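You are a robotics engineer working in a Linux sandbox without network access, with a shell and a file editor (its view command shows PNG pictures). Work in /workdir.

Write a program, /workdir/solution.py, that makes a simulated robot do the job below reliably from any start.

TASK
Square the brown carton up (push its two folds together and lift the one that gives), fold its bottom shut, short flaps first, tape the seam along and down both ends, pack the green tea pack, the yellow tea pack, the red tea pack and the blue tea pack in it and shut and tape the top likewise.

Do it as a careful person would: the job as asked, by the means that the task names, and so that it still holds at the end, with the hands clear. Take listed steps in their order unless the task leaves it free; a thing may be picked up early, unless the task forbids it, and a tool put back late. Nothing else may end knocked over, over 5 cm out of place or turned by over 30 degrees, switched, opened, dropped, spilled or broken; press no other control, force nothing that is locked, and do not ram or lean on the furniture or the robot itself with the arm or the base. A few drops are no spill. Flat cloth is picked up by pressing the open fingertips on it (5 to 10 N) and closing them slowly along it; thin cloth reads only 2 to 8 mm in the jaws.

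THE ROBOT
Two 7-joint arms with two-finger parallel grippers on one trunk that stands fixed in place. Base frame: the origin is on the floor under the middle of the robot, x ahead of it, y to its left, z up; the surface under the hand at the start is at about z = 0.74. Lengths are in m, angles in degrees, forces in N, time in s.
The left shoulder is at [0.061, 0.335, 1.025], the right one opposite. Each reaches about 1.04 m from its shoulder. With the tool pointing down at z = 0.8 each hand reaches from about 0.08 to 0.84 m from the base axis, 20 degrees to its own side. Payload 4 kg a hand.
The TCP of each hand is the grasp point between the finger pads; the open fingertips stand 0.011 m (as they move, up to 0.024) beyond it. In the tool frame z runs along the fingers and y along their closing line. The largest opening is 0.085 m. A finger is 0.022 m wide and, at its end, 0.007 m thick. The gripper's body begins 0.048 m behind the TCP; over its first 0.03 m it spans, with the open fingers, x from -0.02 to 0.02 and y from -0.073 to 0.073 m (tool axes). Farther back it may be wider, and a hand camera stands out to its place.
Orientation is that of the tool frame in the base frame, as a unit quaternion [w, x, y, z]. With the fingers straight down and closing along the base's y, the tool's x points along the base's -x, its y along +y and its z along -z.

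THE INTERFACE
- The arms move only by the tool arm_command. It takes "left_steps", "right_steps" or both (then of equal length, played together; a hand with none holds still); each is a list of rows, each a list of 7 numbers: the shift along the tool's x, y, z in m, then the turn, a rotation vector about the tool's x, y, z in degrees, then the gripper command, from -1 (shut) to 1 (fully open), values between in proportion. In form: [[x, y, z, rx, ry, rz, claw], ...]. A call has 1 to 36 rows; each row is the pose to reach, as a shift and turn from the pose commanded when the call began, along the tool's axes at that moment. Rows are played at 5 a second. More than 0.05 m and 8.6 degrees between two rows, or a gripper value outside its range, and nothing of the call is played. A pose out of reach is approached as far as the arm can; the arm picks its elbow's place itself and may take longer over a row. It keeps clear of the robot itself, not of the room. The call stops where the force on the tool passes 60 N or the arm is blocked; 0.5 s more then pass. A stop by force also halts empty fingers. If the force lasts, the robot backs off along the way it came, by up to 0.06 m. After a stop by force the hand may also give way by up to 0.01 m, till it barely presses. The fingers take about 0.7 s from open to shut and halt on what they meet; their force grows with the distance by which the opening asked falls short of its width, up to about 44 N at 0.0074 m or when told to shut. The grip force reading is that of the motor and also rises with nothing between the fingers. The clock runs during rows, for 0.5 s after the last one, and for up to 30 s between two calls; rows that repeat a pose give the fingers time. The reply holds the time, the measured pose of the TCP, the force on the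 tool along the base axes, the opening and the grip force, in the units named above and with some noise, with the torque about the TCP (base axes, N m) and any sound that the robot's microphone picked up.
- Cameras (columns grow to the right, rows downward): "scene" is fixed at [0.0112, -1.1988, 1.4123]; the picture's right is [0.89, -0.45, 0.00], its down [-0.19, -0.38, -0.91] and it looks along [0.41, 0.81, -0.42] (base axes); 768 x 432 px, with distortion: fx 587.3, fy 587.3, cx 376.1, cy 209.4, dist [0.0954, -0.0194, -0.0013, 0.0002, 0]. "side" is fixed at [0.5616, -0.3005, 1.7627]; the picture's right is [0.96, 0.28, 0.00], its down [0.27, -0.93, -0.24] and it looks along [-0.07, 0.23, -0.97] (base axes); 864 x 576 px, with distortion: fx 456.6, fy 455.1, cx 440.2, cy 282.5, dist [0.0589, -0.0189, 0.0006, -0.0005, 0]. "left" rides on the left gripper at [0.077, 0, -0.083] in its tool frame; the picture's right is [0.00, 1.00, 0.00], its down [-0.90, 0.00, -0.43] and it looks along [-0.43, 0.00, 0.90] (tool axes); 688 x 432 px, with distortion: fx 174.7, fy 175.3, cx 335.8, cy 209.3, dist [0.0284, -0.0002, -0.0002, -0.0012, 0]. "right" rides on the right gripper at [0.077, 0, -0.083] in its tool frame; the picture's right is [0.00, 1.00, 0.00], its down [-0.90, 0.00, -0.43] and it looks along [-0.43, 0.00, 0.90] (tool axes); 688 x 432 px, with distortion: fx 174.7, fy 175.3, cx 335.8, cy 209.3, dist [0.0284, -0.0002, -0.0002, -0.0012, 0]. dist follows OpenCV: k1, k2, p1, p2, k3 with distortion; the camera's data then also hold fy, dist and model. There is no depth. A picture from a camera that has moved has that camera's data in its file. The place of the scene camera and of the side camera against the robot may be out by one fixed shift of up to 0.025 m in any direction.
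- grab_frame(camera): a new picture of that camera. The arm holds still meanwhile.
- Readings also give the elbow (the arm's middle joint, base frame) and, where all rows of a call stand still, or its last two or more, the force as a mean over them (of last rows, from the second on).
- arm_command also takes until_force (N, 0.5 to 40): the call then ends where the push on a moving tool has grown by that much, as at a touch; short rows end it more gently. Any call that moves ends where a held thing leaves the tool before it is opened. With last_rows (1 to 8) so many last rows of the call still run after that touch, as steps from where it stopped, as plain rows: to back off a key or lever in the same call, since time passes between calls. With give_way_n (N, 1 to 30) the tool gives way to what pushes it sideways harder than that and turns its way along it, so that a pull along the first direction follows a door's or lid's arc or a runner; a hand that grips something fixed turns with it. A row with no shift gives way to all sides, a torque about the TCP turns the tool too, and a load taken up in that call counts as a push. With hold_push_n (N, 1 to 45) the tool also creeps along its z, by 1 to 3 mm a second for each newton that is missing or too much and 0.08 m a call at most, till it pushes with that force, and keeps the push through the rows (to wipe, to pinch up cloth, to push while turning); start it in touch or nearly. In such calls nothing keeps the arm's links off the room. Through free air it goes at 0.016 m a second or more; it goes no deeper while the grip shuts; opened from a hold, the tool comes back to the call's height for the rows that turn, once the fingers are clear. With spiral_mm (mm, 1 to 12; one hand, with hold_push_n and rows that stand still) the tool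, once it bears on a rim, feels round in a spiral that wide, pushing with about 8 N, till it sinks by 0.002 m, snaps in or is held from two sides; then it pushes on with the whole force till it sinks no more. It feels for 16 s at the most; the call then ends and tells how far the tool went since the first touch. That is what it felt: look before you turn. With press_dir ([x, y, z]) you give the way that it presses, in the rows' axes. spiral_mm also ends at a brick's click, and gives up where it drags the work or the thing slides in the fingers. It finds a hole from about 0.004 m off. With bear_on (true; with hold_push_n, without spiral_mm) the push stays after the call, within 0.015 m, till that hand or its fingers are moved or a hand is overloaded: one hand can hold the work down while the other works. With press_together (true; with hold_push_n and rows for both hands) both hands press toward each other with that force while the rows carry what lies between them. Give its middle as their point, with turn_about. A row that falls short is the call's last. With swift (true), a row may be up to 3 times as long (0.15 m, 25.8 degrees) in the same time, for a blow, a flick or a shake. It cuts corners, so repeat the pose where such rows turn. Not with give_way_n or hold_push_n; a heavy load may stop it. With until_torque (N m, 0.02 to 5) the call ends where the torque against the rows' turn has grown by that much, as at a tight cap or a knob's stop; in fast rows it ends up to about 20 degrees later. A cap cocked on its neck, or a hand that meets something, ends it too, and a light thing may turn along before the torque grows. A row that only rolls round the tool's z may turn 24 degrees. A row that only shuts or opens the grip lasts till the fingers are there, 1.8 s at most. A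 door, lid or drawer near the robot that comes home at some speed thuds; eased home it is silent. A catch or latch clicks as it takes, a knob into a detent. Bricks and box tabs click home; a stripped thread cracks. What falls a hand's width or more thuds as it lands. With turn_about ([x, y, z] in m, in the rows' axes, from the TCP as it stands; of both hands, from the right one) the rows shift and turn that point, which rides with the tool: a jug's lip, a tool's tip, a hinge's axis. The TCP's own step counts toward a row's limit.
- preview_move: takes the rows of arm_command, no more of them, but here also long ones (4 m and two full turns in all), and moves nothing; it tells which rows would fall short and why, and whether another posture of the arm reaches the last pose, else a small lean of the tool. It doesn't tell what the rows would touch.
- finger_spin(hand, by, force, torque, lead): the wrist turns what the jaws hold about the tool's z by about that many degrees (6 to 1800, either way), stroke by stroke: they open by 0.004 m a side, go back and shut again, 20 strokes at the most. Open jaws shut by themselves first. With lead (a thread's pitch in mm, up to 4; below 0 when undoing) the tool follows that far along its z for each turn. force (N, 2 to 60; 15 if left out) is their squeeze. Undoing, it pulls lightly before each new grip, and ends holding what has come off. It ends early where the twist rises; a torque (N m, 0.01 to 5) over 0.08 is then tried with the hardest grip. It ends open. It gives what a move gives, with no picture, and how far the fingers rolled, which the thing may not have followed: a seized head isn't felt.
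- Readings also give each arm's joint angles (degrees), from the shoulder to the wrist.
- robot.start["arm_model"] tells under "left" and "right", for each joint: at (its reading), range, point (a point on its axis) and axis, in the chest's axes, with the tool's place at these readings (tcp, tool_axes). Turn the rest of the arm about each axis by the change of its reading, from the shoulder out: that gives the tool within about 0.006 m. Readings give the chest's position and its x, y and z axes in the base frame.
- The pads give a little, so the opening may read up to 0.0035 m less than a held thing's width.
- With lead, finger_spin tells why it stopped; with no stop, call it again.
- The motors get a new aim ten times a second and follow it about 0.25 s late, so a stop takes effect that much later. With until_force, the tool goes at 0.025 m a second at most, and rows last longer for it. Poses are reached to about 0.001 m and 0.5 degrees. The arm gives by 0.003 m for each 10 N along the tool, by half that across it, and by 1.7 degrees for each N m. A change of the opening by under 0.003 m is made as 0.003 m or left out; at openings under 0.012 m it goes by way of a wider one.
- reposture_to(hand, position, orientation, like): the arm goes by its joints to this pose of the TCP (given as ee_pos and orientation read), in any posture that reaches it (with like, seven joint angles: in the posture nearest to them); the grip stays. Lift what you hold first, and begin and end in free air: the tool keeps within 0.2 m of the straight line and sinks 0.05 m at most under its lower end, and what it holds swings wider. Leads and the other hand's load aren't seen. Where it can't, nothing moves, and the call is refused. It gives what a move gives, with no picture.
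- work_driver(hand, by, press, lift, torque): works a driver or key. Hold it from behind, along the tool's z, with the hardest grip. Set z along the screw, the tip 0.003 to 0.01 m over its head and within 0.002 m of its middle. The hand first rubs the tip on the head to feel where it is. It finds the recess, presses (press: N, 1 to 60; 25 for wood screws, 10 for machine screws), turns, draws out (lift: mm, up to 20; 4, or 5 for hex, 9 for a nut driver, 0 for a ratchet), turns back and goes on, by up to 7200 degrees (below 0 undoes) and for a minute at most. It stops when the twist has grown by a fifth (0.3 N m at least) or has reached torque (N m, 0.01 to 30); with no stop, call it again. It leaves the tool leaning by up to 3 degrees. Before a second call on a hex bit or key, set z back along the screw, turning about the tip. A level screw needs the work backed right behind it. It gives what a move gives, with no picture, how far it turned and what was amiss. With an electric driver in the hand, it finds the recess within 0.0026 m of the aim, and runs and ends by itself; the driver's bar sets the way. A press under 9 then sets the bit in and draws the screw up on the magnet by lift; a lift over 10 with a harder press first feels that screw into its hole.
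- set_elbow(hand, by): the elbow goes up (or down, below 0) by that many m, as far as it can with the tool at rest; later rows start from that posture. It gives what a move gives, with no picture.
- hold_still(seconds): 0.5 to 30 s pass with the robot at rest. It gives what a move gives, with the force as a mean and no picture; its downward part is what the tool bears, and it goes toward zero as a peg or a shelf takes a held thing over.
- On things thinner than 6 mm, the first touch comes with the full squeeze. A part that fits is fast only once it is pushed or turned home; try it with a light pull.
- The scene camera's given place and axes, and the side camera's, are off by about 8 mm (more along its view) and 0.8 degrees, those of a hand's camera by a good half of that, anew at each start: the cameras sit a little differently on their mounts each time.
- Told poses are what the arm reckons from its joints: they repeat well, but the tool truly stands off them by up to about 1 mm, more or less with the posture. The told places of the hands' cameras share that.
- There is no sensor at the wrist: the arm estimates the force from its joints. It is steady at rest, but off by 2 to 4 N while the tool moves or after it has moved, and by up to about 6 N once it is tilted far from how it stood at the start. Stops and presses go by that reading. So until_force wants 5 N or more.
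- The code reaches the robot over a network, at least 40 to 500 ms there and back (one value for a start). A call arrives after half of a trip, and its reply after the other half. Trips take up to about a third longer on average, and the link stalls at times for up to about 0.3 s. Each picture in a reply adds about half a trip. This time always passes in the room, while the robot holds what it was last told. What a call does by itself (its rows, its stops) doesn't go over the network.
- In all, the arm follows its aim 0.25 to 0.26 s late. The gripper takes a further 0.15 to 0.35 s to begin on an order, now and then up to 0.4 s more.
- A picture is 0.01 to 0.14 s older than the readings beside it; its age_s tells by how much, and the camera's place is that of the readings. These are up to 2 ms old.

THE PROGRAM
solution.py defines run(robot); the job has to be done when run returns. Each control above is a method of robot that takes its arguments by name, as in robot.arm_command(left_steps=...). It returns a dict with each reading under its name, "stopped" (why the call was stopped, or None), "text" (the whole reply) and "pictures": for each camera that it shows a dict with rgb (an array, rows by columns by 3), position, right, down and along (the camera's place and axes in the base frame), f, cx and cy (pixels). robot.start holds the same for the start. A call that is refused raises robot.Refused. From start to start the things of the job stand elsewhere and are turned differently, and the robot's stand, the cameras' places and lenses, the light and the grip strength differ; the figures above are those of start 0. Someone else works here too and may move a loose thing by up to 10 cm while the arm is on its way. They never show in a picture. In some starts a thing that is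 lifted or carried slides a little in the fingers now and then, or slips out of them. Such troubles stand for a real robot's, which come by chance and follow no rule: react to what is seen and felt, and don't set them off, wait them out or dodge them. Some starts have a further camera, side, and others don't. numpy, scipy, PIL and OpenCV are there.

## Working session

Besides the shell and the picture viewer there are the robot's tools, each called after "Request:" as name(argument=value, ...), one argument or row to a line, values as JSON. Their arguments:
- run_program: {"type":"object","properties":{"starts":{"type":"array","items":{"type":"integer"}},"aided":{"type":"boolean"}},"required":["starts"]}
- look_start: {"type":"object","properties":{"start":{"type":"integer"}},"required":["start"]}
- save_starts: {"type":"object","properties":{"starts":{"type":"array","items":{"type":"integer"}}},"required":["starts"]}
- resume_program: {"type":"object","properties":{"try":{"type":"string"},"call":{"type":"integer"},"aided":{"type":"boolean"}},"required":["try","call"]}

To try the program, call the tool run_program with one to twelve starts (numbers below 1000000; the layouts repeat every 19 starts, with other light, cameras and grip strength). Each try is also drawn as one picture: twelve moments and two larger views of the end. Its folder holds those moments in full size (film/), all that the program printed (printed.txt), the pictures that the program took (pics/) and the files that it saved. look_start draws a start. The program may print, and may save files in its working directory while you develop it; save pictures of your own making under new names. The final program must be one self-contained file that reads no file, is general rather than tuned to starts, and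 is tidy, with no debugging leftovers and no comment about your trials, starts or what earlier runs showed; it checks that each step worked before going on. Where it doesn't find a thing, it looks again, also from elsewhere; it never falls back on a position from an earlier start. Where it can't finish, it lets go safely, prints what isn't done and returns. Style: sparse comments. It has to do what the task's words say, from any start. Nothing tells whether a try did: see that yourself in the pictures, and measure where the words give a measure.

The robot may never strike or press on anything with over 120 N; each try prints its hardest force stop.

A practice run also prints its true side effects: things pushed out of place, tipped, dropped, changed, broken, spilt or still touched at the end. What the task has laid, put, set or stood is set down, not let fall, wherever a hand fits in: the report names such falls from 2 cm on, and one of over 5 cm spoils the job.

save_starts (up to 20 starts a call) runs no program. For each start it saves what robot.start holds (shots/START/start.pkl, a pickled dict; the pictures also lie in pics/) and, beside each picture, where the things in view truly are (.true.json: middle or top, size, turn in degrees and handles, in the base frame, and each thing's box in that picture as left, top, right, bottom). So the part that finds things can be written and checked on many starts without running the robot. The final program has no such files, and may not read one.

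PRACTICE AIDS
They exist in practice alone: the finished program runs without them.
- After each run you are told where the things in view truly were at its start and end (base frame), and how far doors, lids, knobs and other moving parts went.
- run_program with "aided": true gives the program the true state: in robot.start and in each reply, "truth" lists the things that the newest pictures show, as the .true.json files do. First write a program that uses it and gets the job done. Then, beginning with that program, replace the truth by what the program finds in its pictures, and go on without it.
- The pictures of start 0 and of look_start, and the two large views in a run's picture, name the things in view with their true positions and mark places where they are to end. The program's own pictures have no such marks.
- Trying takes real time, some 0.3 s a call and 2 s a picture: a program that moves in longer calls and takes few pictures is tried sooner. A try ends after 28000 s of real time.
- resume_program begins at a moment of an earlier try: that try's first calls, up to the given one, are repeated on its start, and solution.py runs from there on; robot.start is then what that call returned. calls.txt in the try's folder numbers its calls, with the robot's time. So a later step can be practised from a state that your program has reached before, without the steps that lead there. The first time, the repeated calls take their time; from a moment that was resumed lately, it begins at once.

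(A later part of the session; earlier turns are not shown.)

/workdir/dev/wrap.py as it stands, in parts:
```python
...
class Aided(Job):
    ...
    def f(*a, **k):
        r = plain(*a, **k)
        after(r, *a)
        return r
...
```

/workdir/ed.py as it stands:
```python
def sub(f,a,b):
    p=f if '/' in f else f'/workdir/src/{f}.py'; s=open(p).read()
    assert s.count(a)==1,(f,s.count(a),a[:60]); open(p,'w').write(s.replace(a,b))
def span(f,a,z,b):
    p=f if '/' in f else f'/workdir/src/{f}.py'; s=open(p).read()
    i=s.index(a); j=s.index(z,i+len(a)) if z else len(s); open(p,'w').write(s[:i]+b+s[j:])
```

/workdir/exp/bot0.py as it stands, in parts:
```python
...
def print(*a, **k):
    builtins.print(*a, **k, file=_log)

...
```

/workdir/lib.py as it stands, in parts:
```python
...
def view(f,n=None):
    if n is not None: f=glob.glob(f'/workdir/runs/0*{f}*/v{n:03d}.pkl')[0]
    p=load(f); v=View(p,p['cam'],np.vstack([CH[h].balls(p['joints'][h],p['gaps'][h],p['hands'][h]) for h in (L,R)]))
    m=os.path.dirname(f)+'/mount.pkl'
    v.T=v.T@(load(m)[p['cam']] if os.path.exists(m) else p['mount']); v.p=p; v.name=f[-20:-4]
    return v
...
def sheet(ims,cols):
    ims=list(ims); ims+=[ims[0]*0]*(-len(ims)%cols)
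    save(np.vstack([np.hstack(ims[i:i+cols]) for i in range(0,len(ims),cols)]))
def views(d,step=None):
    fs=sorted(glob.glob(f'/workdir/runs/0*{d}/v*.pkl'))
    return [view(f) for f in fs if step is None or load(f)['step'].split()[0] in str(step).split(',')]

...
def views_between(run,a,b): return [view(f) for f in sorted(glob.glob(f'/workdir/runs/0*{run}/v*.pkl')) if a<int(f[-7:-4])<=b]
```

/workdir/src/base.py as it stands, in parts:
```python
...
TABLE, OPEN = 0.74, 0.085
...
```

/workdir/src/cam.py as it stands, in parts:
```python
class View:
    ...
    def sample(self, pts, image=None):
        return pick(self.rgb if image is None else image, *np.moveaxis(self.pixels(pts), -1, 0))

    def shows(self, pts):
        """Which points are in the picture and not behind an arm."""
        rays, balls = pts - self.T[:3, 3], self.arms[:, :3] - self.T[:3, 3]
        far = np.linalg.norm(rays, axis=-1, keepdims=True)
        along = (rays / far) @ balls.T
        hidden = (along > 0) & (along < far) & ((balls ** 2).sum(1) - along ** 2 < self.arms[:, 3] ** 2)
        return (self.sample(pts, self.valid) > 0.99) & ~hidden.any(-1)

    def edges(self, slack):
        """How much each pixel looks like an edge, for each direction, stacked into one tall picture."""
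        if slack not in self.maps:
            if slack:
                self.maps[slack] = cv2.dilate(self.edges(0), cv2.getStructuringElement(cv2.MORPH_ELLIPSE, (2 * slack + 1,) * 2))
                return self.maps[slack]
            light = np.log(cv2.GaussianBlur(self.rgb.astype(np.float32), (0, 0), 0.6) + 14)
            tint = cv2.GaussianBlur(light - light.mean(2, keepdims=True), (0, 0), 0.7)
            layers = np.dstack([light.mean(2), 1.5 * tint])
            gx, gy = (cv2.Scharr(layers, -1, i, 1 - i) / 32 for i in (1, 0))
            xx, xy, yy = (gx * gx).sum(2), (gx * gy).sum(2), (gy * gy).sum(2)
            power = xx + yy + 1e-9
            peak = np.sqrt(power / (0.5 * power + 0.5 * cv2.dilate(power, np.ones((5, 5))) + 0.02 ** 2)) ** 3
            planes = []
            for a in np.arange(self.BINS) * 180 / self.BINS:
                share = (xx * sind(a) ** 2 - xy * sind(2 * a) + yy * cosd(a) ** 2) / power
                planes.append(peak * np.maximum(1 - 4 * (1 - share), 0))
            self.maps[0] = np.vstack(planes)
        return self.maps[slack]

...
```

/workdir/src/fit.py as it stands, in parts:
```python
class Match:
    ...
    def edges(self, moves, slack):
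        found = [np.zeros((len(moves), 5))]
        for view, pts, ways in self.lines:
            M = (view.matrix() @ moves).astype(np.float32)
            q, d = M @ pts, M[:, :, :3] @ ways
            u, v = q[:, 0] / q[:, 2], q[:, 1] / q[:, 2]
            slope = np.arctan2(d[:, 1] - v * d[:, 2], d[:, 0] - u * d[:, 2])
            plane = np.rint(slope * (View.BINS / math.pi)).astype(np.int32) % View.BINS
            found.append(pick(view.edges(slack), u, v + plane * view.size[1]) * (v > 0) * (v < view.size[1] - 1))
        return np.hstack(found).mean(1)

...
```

```bash
cd /workdir; cat src/packer.py src/job.py; cat dev/wrap.py
```

```text
SLOTS = dict(zip(COLOURS, ((-1, 1), (1, 1), (-1, -1), (1, -1))))
PINCH = PACK[2] / 2 - 0.006


def pack_grip(yaw, lean=0):
    return level(0, 0, PINCH, yaw) @ pose(rot=leaning(-Y, lean))


def width(grip):
    return float(np.abs(grip[:3, 1]) @ PACK)


class Packer(Bench):
    """The steps with the tea packs. Grips are tool poses in the frame of the pack as it stands upright."""

    def packed(self, colour):
        if colour not in self.packs or not self.box.sealed:
            return False
        return self.packs[colour].floor > TABLE

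    def pack_frame(self, colour):
        """Of a pack that lies, with its z along its length."""
        pack = self.packs[colour]
        rot = {PACK[2]: np.eye(3), PACK[1]: turn(X, 90), PACK[0]: turn(X, 90) @ turn(Z, 90)}[pack.size[2]]
        return pack.middle() @ pose(rot=rot)

    def free(self, T, colour, gap=OPEN):
        return clearance(hand_balls(T, gap), self.things(colour) + self.room.back())

    def seek_pack(self, colour):
        for shift in (0, 0.08):
            pack, score = sweep_pack(self.look_around(shift=shift), colour, RESTS, self.things(colour))
            if score > PACK_SEEN:
                self.packs[colour] = pack
                return
        raise Trouble(f"the {colour} tea pack is not to be seen")

    def find_pack(self, h, colour):
        views, others, before = self.eyes.look(h), self.things(colour), self.packs.pop(colour)
        pack, score = fit_pack(views, colour, before, 0.015, 15, others)
        if score < 2 * PACK_SEEN:
            pack, score = best_of([(pack, score), sweep_pack(views, colour, (before.size,), others)])
        if score < PACK_SEEN:
            raise Trouble(f"the {colour} tea pack is not where it was")
        self.packs[colour] = dataclasses.replace(pack, yaw=before.yaw + wrap(pack.yaw - before.yaw, 180))

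    def pick(self, h, colour, options):
        """Takes the pack by the easiest of some pairs of grip and goal, and returns that pair."""
        arms, before = self.arms, self.pack_frame(colour)
        ends = [(before @ grip, goal @ grip) for grip, goal in options]
        ways = [[A, arms.above(h, A, TABLE + 0.28), raised(B, TABLE + 0.28), B] for A, B in ends]
        best = self.easiest(h, ways)
        grip, goal = options[best]
        self.hover({h: ways[best]}, {h: min(OPEN, width(grip) + 0.018)})
        arms.move({h: ways[best][0] @ pose(-0.06 * Z)})
        self.find_pack(h, colour)
        if apart(before, self.pack_frame(colour))[0] > 0.015 or off(before, self.pack_frame(colour)) > 0.04:
            raise Trouble(f"the {colour} tea pack has been moved")
        T = self.pack_frame(colour) @ grip
        arms.move({h: [T @ pose(-0.03 * Z), T]}, 0.1)
        arms.grip({h: width(grip) - 0.0035})
        if arms.squeeze(h) < 16:
            arms.grip({h: width(grip) - 0.007})
        if not self.holds(h):
            raise Trouble(f"the fingers missed the {colour} tea pack")
        del self.packs[colour]
        return grip, goal

    def holds(self, h):
        return self.arms.gap(h) > self.arms.opening[h] + 0.0012

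    def measure_pack(self, h, colour, grip, views):
        """How the pack sits in the fingers."""
        if not self.holds(h):
            raise Trouble(f"the {colour} tea pack slipped out of the fingers")
        tool = self.arms.at(h)
        for reach in ((0.005, 0, 0.008, 0, 6, 0), (0.025, 0, 0.025, 0, 35, 0)):
            M, score = search(views, [(block(*PACK, colour), tool @ inv(grip))], tool, reach)
            if score > 1.5 * PACK_SEEN:
                return grip @ inv(M @ tool) @ tool
        return grip

    def set_down(self, h, T):
        arms = self.arms
        arms.move({h: [raised(T, arms.aim[h][2, 3]), shifted(T, 0.014 * Z)]}, 0.12)
        arms.move({h: shifted(T, -0.003 * Z)}, 0.015, until_force=6)
        arms.grip({h: arms.gap(h) + 0.013})
        arms.move({h: T @ pose(-0.045 * Z)}, 0.08)

    def free_spot(self, colour, least=-0.18):
        """A place that both hands reach, with room around it."""
        shoulder, others = self.room.shoulder, self.things(colour) + self.room.back()

        def merit(p):
            room = min(clearance(np.array([(*p, TABLE + z, 0) for z in (0.005, 0.05)]), others), p[0] - self.room.edge(p[1]) + 0.02)
            return 3 * min(room, 0.085) - max(0, math.dist(p, shoulder[:2]) - 0.64) - 0.02 * math.dist(p, (0.42, self.box.y))
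        return max(itertools.product(np.arange(0.3, 0.62, 0.015), np.arange(least, 0.3, 0.015)), key=merit)

    def in_the_way(self):
        return [colour for colour, pack in self.packs.items() if pack.y < self.room.packs + 0.025]

    def clear_way(self):
        self.bring(L, self.in_the_way()[0], self.room.packs + 0.06)

    def bring(self, h, colour, least=-0.18):
        """Stands the pack upright in a free spot."""
        F, spot = self.pack_frame(colour), self.free_spot(colour, least)
        stands = [Pack(*spot, yaw).middle() for yaw in (0, 180, 45, -135, -45, 135, 90, -90)]
        stands = [G for G in stands if max(self.free(G @ pack_grip(a), colour) for a in (0, 180)) > 0.004] or stands
        if F[2, 2] > 0.5:
            options = [(pack_grip(yaw, lean), G) for lean in (0, 30) for G in stands for yaw in (0, 180, 90, -90)]
        else:
            ends = [(s, unit(F[2, :3] + s * Z)) for s in (1, -1)]
            options = [(pose(0.022 * up, aim(-up, camera * Z)), G @ pose(rot=np.diag((1, s, s))))
                       for G in stands for s, up in ends for camera in (1, -1)]
        room = [min(0.003, self.free(F @ grip, colour, width(grip) + 0.015), self.free(G @ grip, colour)) for grip, G in options]
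        self.park(L if h == R else R)
        grip, goal = self.pick(h, colour, [o for o, r in zip(options, room) if r >= max(room) - 0.002])
        over = raised(goal @ grip, TABLE + 0.2)
        self.arms.move({h: self.arms.above(h, self.arms.aim[h], TABLE + (0.2 if F[1, 3] > self.box.y + 0.15 else 0.28))})
        self.arms.begin({h: [raised(over, self.arms.aim[h][2, 3]), goal @ grip]})
        self.set_down(h, goal @ self.measure_pack(h, colour, grip, self.eyes.look(h)))
        self.packs[colour] = Pack(*spot, bearing(goal[:, 0]))
        self.rise(h)

    def slot(self, colour):
        """Where the pack is let go, tilted so that the hand clears the end flap."""
        end, row = SLOTS[colour]
        spot = 0.0425 * end, 0.031 * row, PACK[2] / 2 + 0.005 + 2 * CARD - LID
        return self.box.middle() @ pose(spot, turn(Y, -9 * end) @ turn(Z, 90 + 90 * row))

    def stow(self):
        arms = self.arms
        colour = next(c for c in COLOURS if not self.packed(c))
        if colour not in self.packs:
            return self.seek_pack(colour)
        F = self.pack_frame(colour)
        yaws = [yaw for yaw in (0, 180) if F[2, 2] > 0.5 and self.free(F @ pack_grip(yaw), colour) > -0.002]
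        if math.dist(F[:2, 3], self.room.shoulder[:2]) > 0.68:
            return self.bring(L, colour)
        if not yaws:
            return self.bring(R, colour)
        self.park(L)
        self.pick(R, colour, [(pack_grip(yaw), self.slot(colour) @ level(0, 0, 0, yaw)) for yaw in yaws])
        arms.move({R: arms.above(R, arms.aim[R], TABLE + 0.28)})
        grip = pack_grip(0)
        arms.begin({R: [raised(self.slot(colour) @ grip, TABLE + 0.28), self.slot(colour) @ grip]})
        views = self.eyes.look(R)
        grip = self.measure_pack(R, colour, grip, views)
        before, held = self.box, [(block(*PACK), arms.at(R) @ inv(grip))]
        if off(grip, pack_grip(0)) > 0.025 or not self.match_box(views, 0.15, 15, held):
            self.packs[colour] = Pack(*self.free_spot(colour), bearing(self.slot(colour)[:, 0]))
            self.set_down(R, self.packs[colour].middle() @ grip)
            raise Trouble(f"the {colour} tea pack could not go in as it was held")
        if off(before.middle(), self.box.middle()) < 0.008:
            self.box = placed(self.box, blend(before.middle(), self.box.middle(), 0.5) @ inv(self.box.middle()))
        self.set_down(R, self.slot(colour) @ grip)
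        self.rise(R)
        x, y, _ = self.slot(colour)[:3, 3]
        inside = Pack(x, y, self.box.yaw, floor=TABLE + 2 * CARD)
        inside, score = fit_pack(self.eyes.look(R), colour, inside, 0.025, 25, self.things(colour))
        if score < PACK_SEEN:
            raise Trouble(f"the {colour} tea pack is not in its place in the carton")
        self.packs[colour] = inside


class Job(Folder, Taper, Packer):
    def survey(self):
        views = self.look_around(OUTLOOKS, -0.04 * self.tries)
        self.eyes.calibrate(views)
        self.box, score = sweep_box(views, self.earlier, (0.15, 0.25), 45)
        missing = ["the carton"] * bool(score < BOX_SEEN)
        for colour in COLOURS:
            self.packs[colour], score = sweep_pack(views, colour)
            missing += [f"the {colour} tea pack"] * bool(score < PACK_SEEN)
        gun, score = sweep_gun(views, GUN_RESTS[:1])
        missing += ["the tape gun"] * bool(score < GUN_SEEN)
        if missing:
            raise Trouble("not to be seen: " + ", ".join(missing))
        self.gun, self.earlier = gun, self.box
        self.room = Room(views, self.packs.values(), gun, self.arms.chain[R].points[1])

    def next_step(self):
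        box, room = self.box, self.room
        if room is None:
            return self.survey
        if (box.lying or not box.sealed) and self.in_the_way():
            return self.clear_way
        if box.lying:
            if box.wall < 20 and not box.near(room.flat_place(), 0.03 if box.wall < 6 else 0.07, 10):
                return self.lay_out
            return self.open_up if box.wall < 6 else self.square_up if box.wall < 80 else self.roll
        if box.taped and box.sealed:
            return None
        if min(box.flaps[2:]) > 20 and not box.taped:
            if not box.near(room.tape_place(), 0.02, 4):
                return self.turn_lengthwise
            return self.seek_gun if self.gun is None else self.tape
        if not box.near(room.work_place(), 0.12, 25):
            return self.turn_crosswise
        if box.taped:
            return self.roll
        return self.stow if box.sealed and not all(map(self.packed, COLOURS)) else self.fold

    def let_go(self):
        """Opens what is shut and draws both hands back and up."""
        arms = self.arms
        with contextlib.suppress(Trouble):
            arms.grip({h: min(OPEN, max(arms.opening[h], arms.gap(h) + 0.02)) for h in (L, R)})
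            arms.move({h: T @ pose(-0.05 * Z * (T[2, 3] < self.high() - 0.01)) for h, T in arms.aim.items()}, 0.08)
        with contextlib.suppress(Trouble):
            self.rise()

    def undone(self):
        box = self.box
        folded = min(box.flaps[2:]) > 20
        done = {"squaring the carton": box.wall > 80, "folding its bottom": box.sealed or folded,
                "taping its bottom": box.sealed or box.taped}
        done |= {f"packing the {colour} tea pack": self.packed(colour) for colour in COLOURS}
        done |= {"folding its top": box.sealed and folded, "taping its top": box.sealed and box.taped}
        return [name for name in done if not done[name]]

    def attempt(self, step):
        try:
            step()
        except (Trouble, self.arms.robot.Refused) as trouble:
            print(f"{step.__name__}: {trouble}")
            self.let_go()

    def work(self):
        counts = collections.Counter()
        while step := self.next_step():
            stage = step, len(self.undone())
            self.tries = counts[stage]
            if self.tries >= (10 if step == self.stow else 5):
                break
            counts[stage] += 1
            self.attempt(step)


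def run(robot):
    job = Job(robot)
    job.work()
    job.let_go()
    print("Not done: " + ", ".join(job.undone()) if job.undone() else "The carton is packed and taped.")


# ---------------- development wrapper ----------------
import pickle, base64, builtins, traceback, time, sys
_log = open('log.txt', 'w', buffering=1)
def log(*a, **k):
    builtins.print(*a, **k, file=_log)
np.set_printoptions(precision=4, suppress=True, linewidth=170)

def true_box(truth, guess):
    t = {x["name"]: x for x in truth}
    walls = [x["now"] if "back" not in k else 180 - x["now"] for k, x in t.items() if k.endswith("wall")]
    if not walls:
        return None
    th = walls[0]
    u, n = vec(cosd(th), sind(th), 0), vec(sind(th), -cosd(th), 0)
    mid = {"front": -0.07 * u - Y * CARD / 2, "back": 0.07 * u + Y * CARD / 2, "left": -0.1 * X - n * CARD / 2, "right": 0.1 * X + n * CARD / 2}
    A, B, ang = [], [], {}
    for k, x in t.items():
        w = k.split()
        if k == "brown carton":
            A.append(mid["front"]); B.append(x["centre"])
        elif k.endswith("wall"):
            A.append(mid[w[2]]); B.append(x["centre"])
        elif k.endswith("flap"):
            A.append(mid[w[2]] + Z * HINGE[w[2] not in (L, R)] * (-1 if w[3] == "top" else 1)); B.append(x["pivot"]); ang[w[2], w[3]] = x["now"]
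    A, B = np.array(A), np.array(B)
    if len(A) < 4:
        return None
    rot = Rot.align_vectors(B - B.mean(0), A - A.mean(0))[0].as_matrix()
    T = pose(B.mean(0) - rot @ A.mean(0), rot)
    names = [(s, "top") for s in ("left", "right", "back", "front")] if guess.sealed else [(s, "bottom") for s in ("left", "right", "front", "back")]
    b = guess.but(x=T[0, 3], y=T[1, 3], yaw=guess.yaw + wrap(bearing(T[:3, 0]) - guess.yaw), wall=180 - th if guess.sealed else th, flaps=tuple(ang.get(k, f) for k, f in zip(names, guess.flaps)))
    b.off = apart(b.frame(), T @ pose(rot=turn(X, 180 * guess.sealed)))
    b.other = [v for k, v in ang.items() if k not in names]
    return b

def say_box(b):
    if b is None:
        return "-"
    s = "%.3f %.3f y%.1f w%.1f f[%s]" % (b.x, b.y, b.yaw, b.wall, " ".join("%.0f" % f for f in b.flaps))
    if hasattr(b, "off"):
        if b.off[0] > 0.002 or b.off[1] > 1.5:
            s += " off %.0fmm %.0fd" % (1000 * b.off[0], b.off[1])
        if any(abs(v - 90 * b.sealed) > 4 for v in b.other):
            s += " other %s" % np.round(b.other)
    return s

class Spy:
    def __init__(self, robot, calls):
        self.robot, self.calls, self.start, self.Refused = robot, calls, dict(robot.start), robot.Refused
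        self.truth, self.job, self.shots = [], None, []
    def __getattr__(self, name):
        def call(**k):
            try:
                r = getattr(self.robot, name)(**k)
            except self.Refused as e:
                log("REFUSED", name, str(e)[:200], np.round(k.get("like", 0)), [np.degrees(self.job.arms.joints(h)).round() for h in (L, R)])
                raise
            self.calls += 1
            if self.calls > DEV.get("stop", 9999):
                raise SystemError("stop")
            arms = self.job.arms
            f, where = sys._getframe(1), ""
            while f and not where:
                if f.f_locals.get("self") is self.job and f.f_code.co_name not in ("hover", "rise", "move", "stroke"):
                    where = "%s:%d" % (f.f_code.co_name, f.f_lineno - f.f_code.co_firstlineno)
                f = f.f_back
            if name == "grab_frame":
                self.truth = self.truth + (r.get("truth") or [])
                p = dict(r["pictures"][k["camera"]], truth=r.get("truth"), cam=k["camera"], step=self.step,
                         joints={h: arms.joints(h) for h in (L, R)}, hands={h: arms.at(h) for h in (L, R)}, gaps={h: arms.gap(h) for h in (L, R)},
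                         guess=self.job.box and dataclasses.asdict(self.job.box), gun=self.job.gun, mount=self.job.eyes.mount.get(k["camera"]))
                pickle.dump(p, open("v%03d.pkl" % self.calls, "wb"))
                return r
            self.truth = []
            if name == "hold_still" and k["seconds"] < 1 and "heard" not in r["text"]:
                return r
            s = "%d [%.0f] %s" % (self.calls, r["clock"], where + ("" if name == "arm_command" else " " + name))
            for h in (L, R):
                if h + "_steps" in k or k.get("hand") == h or name == "hold_still":
                    e = ""
                    if h + "_steps" in k:
                        e = 1000 * (np.array(r[h + "_ee_pos"]) - carry(arms.aim[h], k[h + "_steps"][-1][:3]))
                        e = "e%d,%d,%d " % tuple(e.round()) if np.abs(e).max() > 1.5 else ""
                    s += " %s:%sF%d,%d,%d g%.1f" % (h[0].upper(), e, *np.round(r[h + "_wrist_force"]), 1000 * r[h + "_finger_gap"])
                    s += " s%d" % r[h + "_grasp_force"] if sys._getframe(2).f_code.co_name == "grip" else ""
                    m = arms.chain[h].margin(np.radians(r[h + "_joint angles"]))
                    s += " m%d" % m if m < 6 else ""
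                    s += " %s->%s" % (np.degrees(arms.joints(h)).astype(int), np.array(r[h + "_joint angles"]).astype(int)) if name == "reposture_to" else ""
            if r.get("truth") and self.job.box:
                s += " | " + say_box(true_box(r["truth"], self.job.box))
            for l in r["text"].split("\n"):
                if not l.startswith(("left_", "right_", "chest", "clock", "stops so")) and "allow a turn" not in l and l.strip():
                    s += " >" + l[:130]
            log(s)
            return r
        return call

def true_gun(truth):
    for t in truth:
        if t["name"].endswith("tape gun"):
            return level(*t["centre"][:2], 0.769, t["yaw"]) @ pose((0.141, -0.05, 0))

def true_packs(truth):
    return list({tuple(t["centre"]): Pack(*t["centre"][:2], t["yaw"]) for t in truth if t["name"].endswith("tea pack")}.values())

class Aided(Job):
    def attempt(self, step):
        spy = self.arms.robot
        pickle.dump(freeze(self), open("state%03d.pkl" % spy.calls, "wb"))
        spy.step = "%d %s" % (spy.steps, step.__name__)
        if spy.steps > DEV.get("last", 999) or DEV.get("until") and eval(DEV["until"], dict(job=self, box=self.box, step=step.__name__)):
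            raise SystemError("last")
        spy.steps += 1
        log("==", spy.step, "call", spy.calls, "cpu %.0f" % time.process_time())
        def noted():
            try:
                step()
            except Trouble as t:
                log("!!", step.__name__, t)
                spy.troubles += 1
                if spy.troubles > DEV.get("troubles", 99):
                    raise SystemError("troubles")
                raise
        noted.__name__ = step.__name__
        Job.attempt(self, noted)
        if step == self.survey and self.room:
            log("~ room %.3f %.2f packs %.3f" % (self.room.front, self.room.slope, self.room.packs), "gun", self.gun is not None and (self.gun @ GUN_MIDDLE)[:2, 3].round(3), self.gun is not None and round(bearing(self.gun[:, 0])),
                *["%s %.2f,%.2f" % (c[0], p.x, p.y) for c, p in self.packs.items()])
    def measure_gun(self):
        r = Job.measure_gun(self)
        log("~ held gun", r, "%.2f" % LAST[0], (1000 * (self.gun_grip - GUN_GRIP)[:3, 3]).round(1), np.degrees(rotvec((self.gun_grip @ inv(GUN_GRIP))[:3, :3])).round(1))
        return r
    def measure_pack(self, h, colour, grip, views):
        r = Job.measure_pack(self, h, colour, grip, views)
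        log("~ held pack", colour, "%.2f" % LAST[0], (1000 * (r - grip)[:3, 3]).round(1), np.degrees(rotvec((r @ inv(grip))[:3, :3])).round(1))
        return r
    def find_gun(self):
        Job.find_gun(self)
        t = true_gun(SPY[0].truth)
        log("~ gun %.2f" % LAST[0], "" if t is None else "err %.1fmm %.1f" % tuple(np.multiply(apart(t @ GUN_MIDDLE, self.gun @ GUN_MIDDLE), (1000, 1))))
    def find_pack(self, h, colour):
        Job.find_pack(self, h, colour)
        p = self.packs[colour]
        t = min(true_packs(SPY[0].truth), key=lambda q: math.hypot(q.x - p.x, q.y - p.y), default=None)
        log("~ pack", colour, "%.2f" % LAST[0], "" if t is None else "err %.1fmm %.1f" % (1000 * math.hypot(t.x - p.x, t.y - p.y), wrap(p.yaw - t.yaw, 180)))
    def follow_things(self, views):
        packs, gun = dict(self.packs), self.gun
        Job.follow_things(self, views)
        for c, p in packs.items():
            if self.packs[c] is not p:
                log("~ MOVED", c, "%.3f %.3f -> %.3f %.3f" % (p.x, p.y, self.packs[c].x, self.packs[c].y))
        if gun is not self.gun:
            log("~ MOVED gun", (gun @ GUN_MIDDLE)[:2, 3], (self.gun @ GUN_MIDDLE)[:2, 3])
    def easiest(self, h, ways, costs=None):
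        i = Job.easiest(self, h, ways, costs)
        if i or costs and costs[i]:
            log("~ easiest", h, i, "of", len(ways), costs and np.round(costs))
        return i
    def stow(self):
        Job.stow(self)
        log("~ stowed %.2f" % LAST[0])

LAST, SPY = [0], [None]
def spied(name, after):
    plain = globals()[name]
    def f(*a, **k):
        r = plain(*a, **k)
        after(r, *a)
        return r
    globals()[name] = f
def note_box(r, views, *a):
    b, t = r[0], true_box(SPY[0].truth, r[0])
    E = None if t is None else inv(t.middle()) @ b.middle()
    log("~ box %.2f" % r[1], say_box(b), "LS"[b.sealed] if b.lying else "", "" if t is None else "err %.1f %.1f y%.1f w%.1f" % (*1000 * E[:2, 3], bearing(E[:, 0]), b.wall - t.wall))
spied("search", lambda r, *a: LAST.__setitem__(0, r[1]))
spied("fit_shape", note_box)
spied("tape_shown", lambda r, *a: log("~ tape", "".join(".#"[x] for x in r)))
spied("sweep_pack", lambda r, v, c, *a: log("~ sweep", c, "%.2f" % r[1]))
spied("sweep_gun", lambda r, *a: log("~ sweep gun %.2f" % r[1]))

def plain(v):
    if dataclasses.is_dataclass(v) or isinstance(v, Room):
        return {"class": type(v).__name__, "vars": plain(vars(v))}
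    return {k: plain(x) for k, x in v.items()} if isinstance(v, dict) else v
def alive(v):
    if isinstance(v, dict) and "class" in v:
        o = object.__new__(globals()[v["class"]]); vars(o).update(alive(v["vars"]))
        return o
    return {k: alive(x) for k, x in v.items()} if isinstance(v, dict) else v
def freeze(job):
    spy = job.arms.robot
    return dict(d=plain({k: v for k, v in vars(job).items() if k not in ("arms", "eyes")}), aim=job.arms.aim, opening=job.arms.opening,
                mount=job.eyes.mount, model=spy.start["arm_model"], calls=spy.calls, steps=spy.steps)

def run(robot):
    state = pickle.loads(base64.b64decode(DEV["state"])) if DEV.get("state") else None
    spy = SPY[0] = Spy(robot, state["calls"] if state else 0)
    spy.steps, spy.troubles, spy.step = state["steps"] if state else 0, 0, "99 probe"
    if state:
        spy.start["arm_model"] = state["model"]
    job = spy.job = Aided(spy)
    if state:
        vars(job).update(alive(state["d"]))
        job.eyes.mount, job.arms.aim, job.arms.opening = state["mount"], state["aim"], state["opening"]
        if max(off(job.arms.at(h), T) for h, T in state["aim"].items()) > 0.02:
            return log("DIVERGED")
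    try:
        if DEV.get("probe"):
            job.tries = 0
            probe(job)
        else:
            job.work()
            job.let_go()
        log("END", job.undone())
    except SystemError as e:
        log("STOP", e)
    except Exception:
        log("CRASH", traceback.format_exc()[-700:])
```

```bash
cd /workdir; for s in 1 7; do echo "--- $s"; ls runs/047_start$s | head -30 | tr '\n' ' '; echo; cat runs/047_start$s/printed.txt | tail -5; tail -3 runs/047_start$s/calls.txt; tail -5 runs/047_start$s/log.txt | cut -c1-200; done; dmesg 2>/dev/null | tail -5; cat /sys/fs/cgroup/memory.max /sys/fs/cgroup/memory.events 2>/dev/null; df -h /workdir | tail -1; du -sh runs
```

```text
--- 1
calls.txt film film.png log.txt pics printed.txt solution.py state000.pkl v003.pkl v004.pkl v007.pkl v008.pkl v011.pkl v012.pkl v015.pkl v016.pkl v019.pkl v020.pkl 
18 26.4 s hold_still
19 26.7 s grab_frame
20 27.1 s grab_frame
1 [2] look_around:3 L:F-1,-1,-2 g85.2 R:F-1,1,-1 g85.2 | 0.525 -0.284 y-97.7 w2.0 f[0 -0 0 0]
5 [8] look_around:3 L:F-2,-1,1 g85.2 R:F0,2,0 g85.2 | 0.525 -0.284 y-97.7 w2.0 f[0 -0 0 0]
9 [14] look_around:3 L:F-2,-2,0 g85.2 R:F-1,2,-2 g85.2 | 0.525 -0.284 y-97.7 w2.0 f[0 -0 0 0]
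13 [19] look_around:3 L:F-1,0,2 g85.2 R:F0,1,0 g85.2 | 0.525 -0.284 y-97.7 w2.0 f[0 -0 0 0]
17 [25] look_around:3 L:F-2,0,0 g85.2 R:F0,2,-1 g85.2 | 0.525 -0.284 y-97.7 w2.0 f[0 -0 0 0]
--- 7
calls.txt film film.png log.txt pics printed.txt solution.py state000.pkl v003.pkl v004.pkl v007.pkl v008.pkl v011.pkl v012.pkl v015.pkl v016.pkl v019.pkl v020.pkl 
18 22.5 s hold_still
19 22.8 s grab_frame
20 23.1 s grab_frame
~ sweep green 0.41
~ sweep yellow 0.33
~ sweep red 0.48
~ sweep blue 0.31
~ sweep gun 0.51
/dev/vda        252G  3.5G   78G   5% /
2.0G	runs
```

```bash
cd /workdir; ./sm 47
```

```text
runs/047_start1 surv | repost 0 cpu 0
   min score box 0.00 pack 0.00 gun 0.00 heldgun 0.00 heldpack 0.00 stowed 0.00 sweep 0.00
runs/047_start12 surv lay_ open squa roll fold leng tape cros roll roll stow stow stow stow stow stow stow fold leng tape | repost 10 cpu 113
   min score box 0.26 pack 0.26 gun 0.55 heldgun 0.46 heldpack 0.37 stowed 0.28 sweep 0.26 ################ ################
   17 ~ room 0.266 -0.08 packs -0.010 gun [ 0.595 -0.532] 7 g 0.41,0.16 y 0.30,0.08 r 0.57,0.03 b 0.62,0.15
   143 ~ held gun True 0.51 [-4.1  0.9  0.9] [ -0.1 -10.6   0.7]
   156 ~ box 0.38 0.413 -0.203 y-152.1 w90.0 f[90 90 90 90]  err 3.7 1.9 y-0.4 w0.0
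   195 !! stow the fingers missed the green tea pack
   201 !! stow the green tea pack has been moved
   296 ~ box 0.32 0.426 -0.238 y-98.2 w90.0 f[0 0 3 6]  err 1.4 -3.4 y-0.2 w-0.1
   400 END []
runs/047_start13 surv lay_ open squa roll fold leng tape cros roll roll stow stow stow stow stow stow stow fold leng tape | repost 18 cpu 134
   min score box 0.25 pack 0.37 gun 0.48 heldgun 0.45 heldpack 0.34 stowed 0.21 sweep 0.32 ################ ################
   18 ~ room 0.272 -0.08 packs 0.056 gun [ 0.526 -0.475] 4 g 0.39,0.10 y 0.28,0.19 r 0.48,0.21 b 0.38,0.21
   30 ~ MOVED green 0.391 0.096 -> 0.348 0.101
   258 258 [653] stow:13 R:e0,0,-17 F1,0,0 g62.0 >heard: thud >stopped in row 6 (right hand): the held thing left the tool; the commanded pose is now the measured one
   260 !! stow the red tea pack slipped out of the fingers
   291 ~ held pack red 0.47 [ 0.   3.2 11.3] [-1.1 -0.  -0. ]
   339 REFUSED reposture_to it found no way there; nothing moved [-169.    3.  130.  111.   13.   38.  -67.] [array([-20.,  36., -31.,  94., -50.,  83.,  83.]), array([ -37.,   
   352 REFUSED reposture_to it found no way there; nothing moved [ 48.  48. -59.  42.  56.  99.  70.] [array([-164.,  -15.,  156.,   94.,  152.,  -56., -152.]), array([ -64.,   
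   420 END []
runs/047_start14 surv clea clea lay_ open squa roll fold leng tape cros roll roll stow stow stow stow stow stow | repost 8 cpu 116
   min score box 0.30 pack 0.36 gun 0.49 heldgun 0.46 heldpack 0.46 stowed 0.00 sweep 0.00 ################
   17 ~ room 0.308 -0.08 packs -0.075 gun [ 0.513 -0.653] 21 g 0.39,-0.08 y 0.40,0.03 r 0.50,-0.08 b 0.61,0.08
   35 35 [54] set_down:4 L:F0,-1,1 g81.2 s0 >heard: thud
   227 !! stow the green tea pack is not where it was
   253 !! stow the green tea pack is not to be seen
   280 !! stow the green tea pack is not to be seen
   307 !! stow the green tea pack is not to be seen
   334 !! stow the green tea pack is not to be seen
   361 !! stow the green tea pack is not to be seen
   361 STOP troubles
runs/047_start15 surv clea clea lay_ open squa roll fold leng tape cros roll roll stow stow stow stow stow stow fold leng tape | repost 9 cpu 114
   min score box 0.24 pack 0.40 gun 0.47 heldgun 0.42 heldpack 0.40 stowed 0.05 sweep 0.32 ################ ################
   17 ~ room 0.212 -0.09 packs -0.075 gun [ 0.418 -0.646] 5 g 0.32,-0.05 y 0.48,0.01 r 0.45,-0.07 b 0.49,0.11
   127 ~ box 0.28 0.414 -0.224 y-154.7 w88.0 f[90 90 90 90]  err -3.4 -1.7 y-0.5 w-1.7
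   231 ~ box 0.24 0.431 -0.346 y-98.9 w90.0 f[0 0 0 0]  err 0.5 3.5 y-0.8 w-0.2
   269 269 [597] stow:15 R:e-7,50,-1 F0,0,1 g61.9 >heard: thud >stopped in row 11 (right hand): the held thing left the tool; the commanded pose is now the measured one
   270 !! stow the red tea pack slipped out of the fingers
   424 END []
runs/047_start2 surv lay_ open squa roll fold leng tape cros roll roll stow stow stow stow stow fold leng tape | repost 15 cpu 113
   min score box 0.22 pack 0.38 gun 0.49 heldgun 0.43 heldpack 0.35 stowed 0.33 sweep 0.30 ################ ################
   17 ~ room 0.317 -0.08 packs -0.024 gun [ 0.642 -0.552] 17 g 0.45,0.05 y 0.43,0.14 r 0.61,0.02 b 0.56,0.15
   215 ~ box 0.22 0.434 -0.243 y-98.5 w90.0 f[0 -3 0 -3]  err -3.6 0.0 y-0.2 w-0.1
   388 END []
runs/047_start4 surv lay_ open squa roll fold leng tape cros roll roll stow stow stow stow stow stow stow fold leng tape | repost 13 cpu 120
   min score box 0.24 pack 0.34 gun 0.47 heldgun 0.50 heldpack 0.50 stowed 0.04 sweep 0.32 ################ ################
   17 ~ room 0.371 -0.08 packs 0.041 gun [ 0.691 -0.488] 3 g 0.53,0.12 y 0.46,0.21 r 0.43,0.08 b 0.74,0.19
   98 REFUSED reposture_to it found no way there; nothing moved [-67.  47. -92.  82.  55.  67. -16.] [array([ 43.,  69., -78.,  44.,  79., 100.,  77.]), array([-29.,   6., -19.
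   217 217 [496] bring:16 L:e-3,5,-1 F1,0,0 g62.7 >heard: thud >stopped in row 10 (left hand): the held thing left the tool; the commanded pose is now the measured one
   218 !! stow the yellow tea pack slipped out of the fingers
   414 END []
runs/047_start7 surv | repost 0 cpu 0
   min score box 0.00 pack 0.00 gun 0.00 heldgun 0.00 heldpack 0.00 stowed 0.00 sweep 0.31
```

View /workdir/runs/047_start14/film.png

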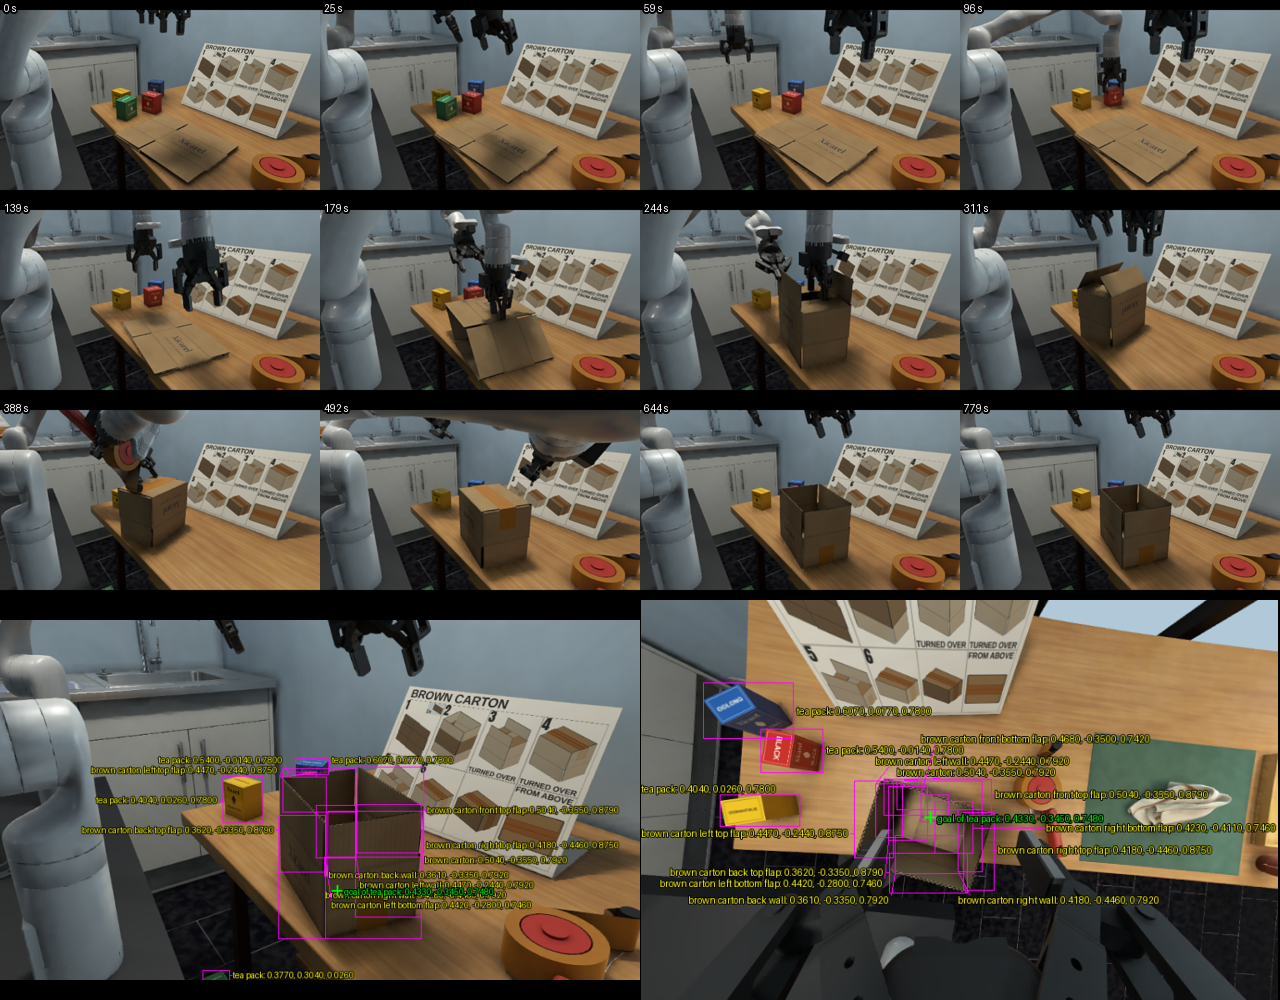

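```bash
cd /workdir; (echo "from lib import *"; cat tmp/mem.py) | ./py -; ls runs | tr '\n' ' '
```

```text
140.532
calib 317.452 6.709821618
box 741.768 10.699040017
packs 806.324 12.002014846
gun 817.972 14.533543856
room 869.704 14.800941476
002_start12 003_start12 004_start0 005_start0 006_start0 007_start0 008_start18 009_start18 010_start18 011_start18 012_start18 013_start0 014_start0 015_start0 016_start0 017_start0 018_start18 019_start18 020_start18 021_start18 022_start18 023_start18 024_start18 025_start18 026_start16 027_start16 028_start16 029_start16 030_start16 031_start16 032_start16 033_start16 034_start18 035_start18 036_start18 037_start18 038_start18 039_start18 040_start18 041_start18 042_start18 043_start14 043_start18 043_start9 044_start16 045_start0 045_start14 045_start16 045_start18 045_start9 046_start14 046_start16 046_start9 047_start1 047_start12 047_start13 047_start14 047_start15 047_start2 047_start4 047_start7 
```

```bash
cd /workdir; ./py - <<'E'
from ed import *
sub('cam',"planes.append(peak * np.maximum(1 - 4 * (1 - share), 0))","planes.append(np.uint8(255 * peak * np.clip(4 * share - 3, 0, 1) + 0.5))")
sub('fit',"""* (v > 0) * (v < view.size[1] - 1))
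        return np.hstack(found).mean(1)""","""* (v > 0) * (v < view.size[1] - 1))
        return np.hstack(found).mean(1) / 255""")
sub('fit',"found = [np.zeros((len(moves), 5))]","found = [np.zeros((len(moves), 5), np.uint8)]")
E
(echo "from lib import *"; cat tmp/mem.py) | ./py -
./py - <<'E'
from lib import *
runs=['45_start0','45_start9','45_start16','45_start18']+['47_start%d'%s for s in (1,2,4,7,12,13,14,15)]
ims=[]
for r in runs:
    vs=views(r,0)
    xs, ys = np.meshgrid(np.arange(1.1, 0.05, -.004), np.arange(0.6, -1.1, -.004), indexing="ij")
    g=np.dstack([xs,ys,np.full(xs.shape,TABLE)])
    st=np.array([np.where(v.shows(g)[...,None],v.sample(g),np.nan) for v in vs])
    im=np.nan_to_num(np.nanmedian(st,0)); im=np.uint8(255*(im/255)**.75).copy()
    for y in np.arange(-1,0.6,.1):
        u=int((0.6-y)/.004); cv2.line(im,(u,255),(u,263),(0,255,255)); cv2.putText(im,'%d'%round(y*10),(u-5,252),0,.3,(0,255,255))
    cv2.putText(im,r,(2,10),0,.4,(255,255,0))
    ims.append(im)
sheet(ims,3)
E
```

```text
140.736
calib 317.632 6.570897488
box 332.204 9.914943427
packs 396.76 11.237506697
gun 408.536 13.510339006
room 461.68 13.766344496
numpy/lib/_nanfunctions_impl.py:1214: RuntimeWarning: Mean of empty slice
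  return np.nanmean(a, axis, out=out, keepdims=keepdims)
Traceback (most recent call last):
  File "<stdin>", line 11, in <module>
cv2.error: OpenCV(4.12.0) :-1: error: (-5:Bad argument) in function 'line'
> Overload resolution failed:
>  - img is not a numpy array, neither a scalar
>  - Expected Ptr<cv::UMat> for argument 'img'
```

View /workdir/tmp/a.png

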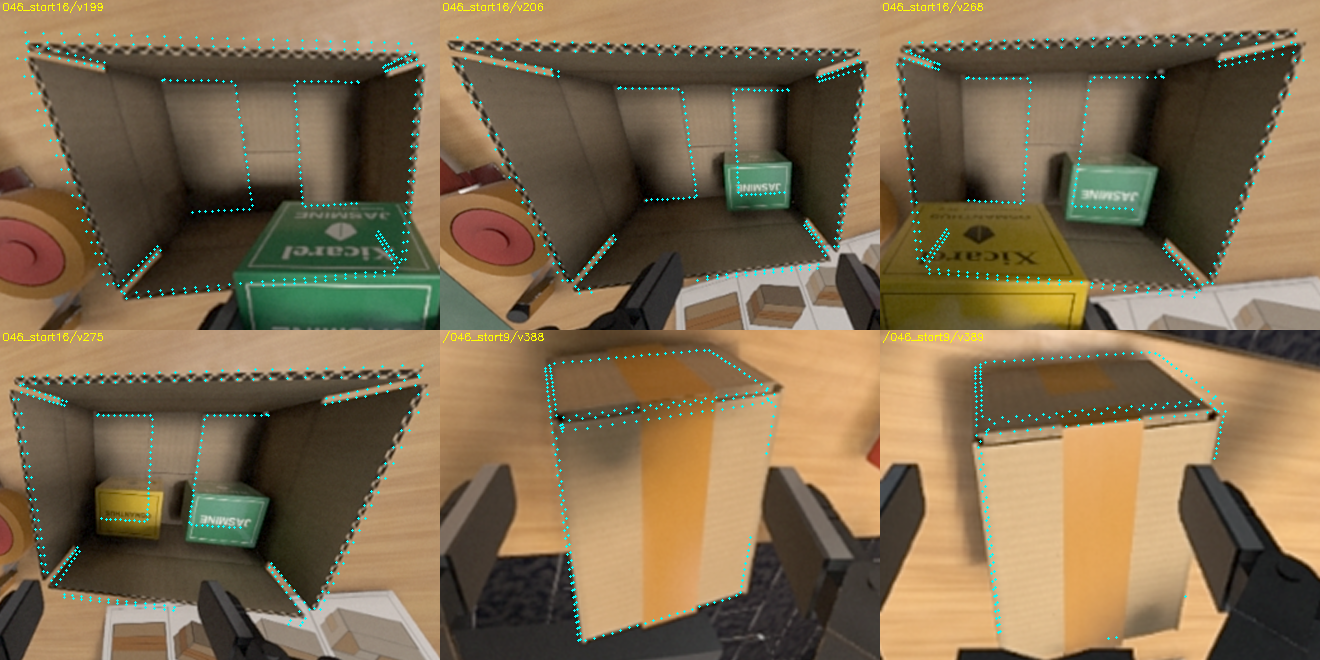

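```bash
cd /workdir; ls runs/*/v003.pkl | tr '\n' ' '; ./py - <<'E' 2>&1 | grep -v -i warn
from lib import *
runs={f.split('/')[1].split('_')[1]:f.split('/')[1][1:] for f in sorted(glob.glob('runs/04*/v020.pkl'))}
print(runs)
ims=[]
for r in runs.values():
    vs=views_between(r,0,20)
    xs, ys = np.meshgrid(np.arange(1.1, 0.05, -.004), np.arange(0.6, -1.1, -.004), indexing="ij")
    g=np.dstack([xs,ys,np.full(xs.shape,TABLE)])
    st=np.array([np.where(v.shows(g)[...,None],v.sample(g),np.nan) for v in vs])
    im=np.nan_to_num(np.nanmedian(st,0)); im=np.uint8(255*(im/255)**.75).copy()
    for y in np.arange(-1,0.6,.1):
        u=int((0.6-y)/.004); cv2.line(im,(u,255),(u,263),(0,255,255)); cv2.putText(im,'%d'%round(y*10),(u-5,252),0,.3,(0,255,255))
    cv2.putText(im,r,(2,10),0,.4,(255,255,0))
    ims.append(im)
sheet(ims,3)
E
```

```text
runs/043_start14/v003.pkl runs/043_start9/v003.pkl runs/046_start14/v003.pkl runs/046_start9/v003.pkl runs/047_start1/v003.pkl runs/047_start12/v003.pkl runs/047_start14/v003.pkl runs/047_start15/v003.pkl runs/047_start2/v003.pkl runs/047_start4/v003.pkl runs/047_start7/v003.pkl {'start18': '43_start18', 'start14': '47_start14', 'start9': '46_start9', 'start1': '47_start1', 'start12': '47_start12', 'start13': '47_start13', 'start15': '47_start15', 'start2': '47_start2', 'start4': '47_start4', 'start7': '47_start7'}
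```

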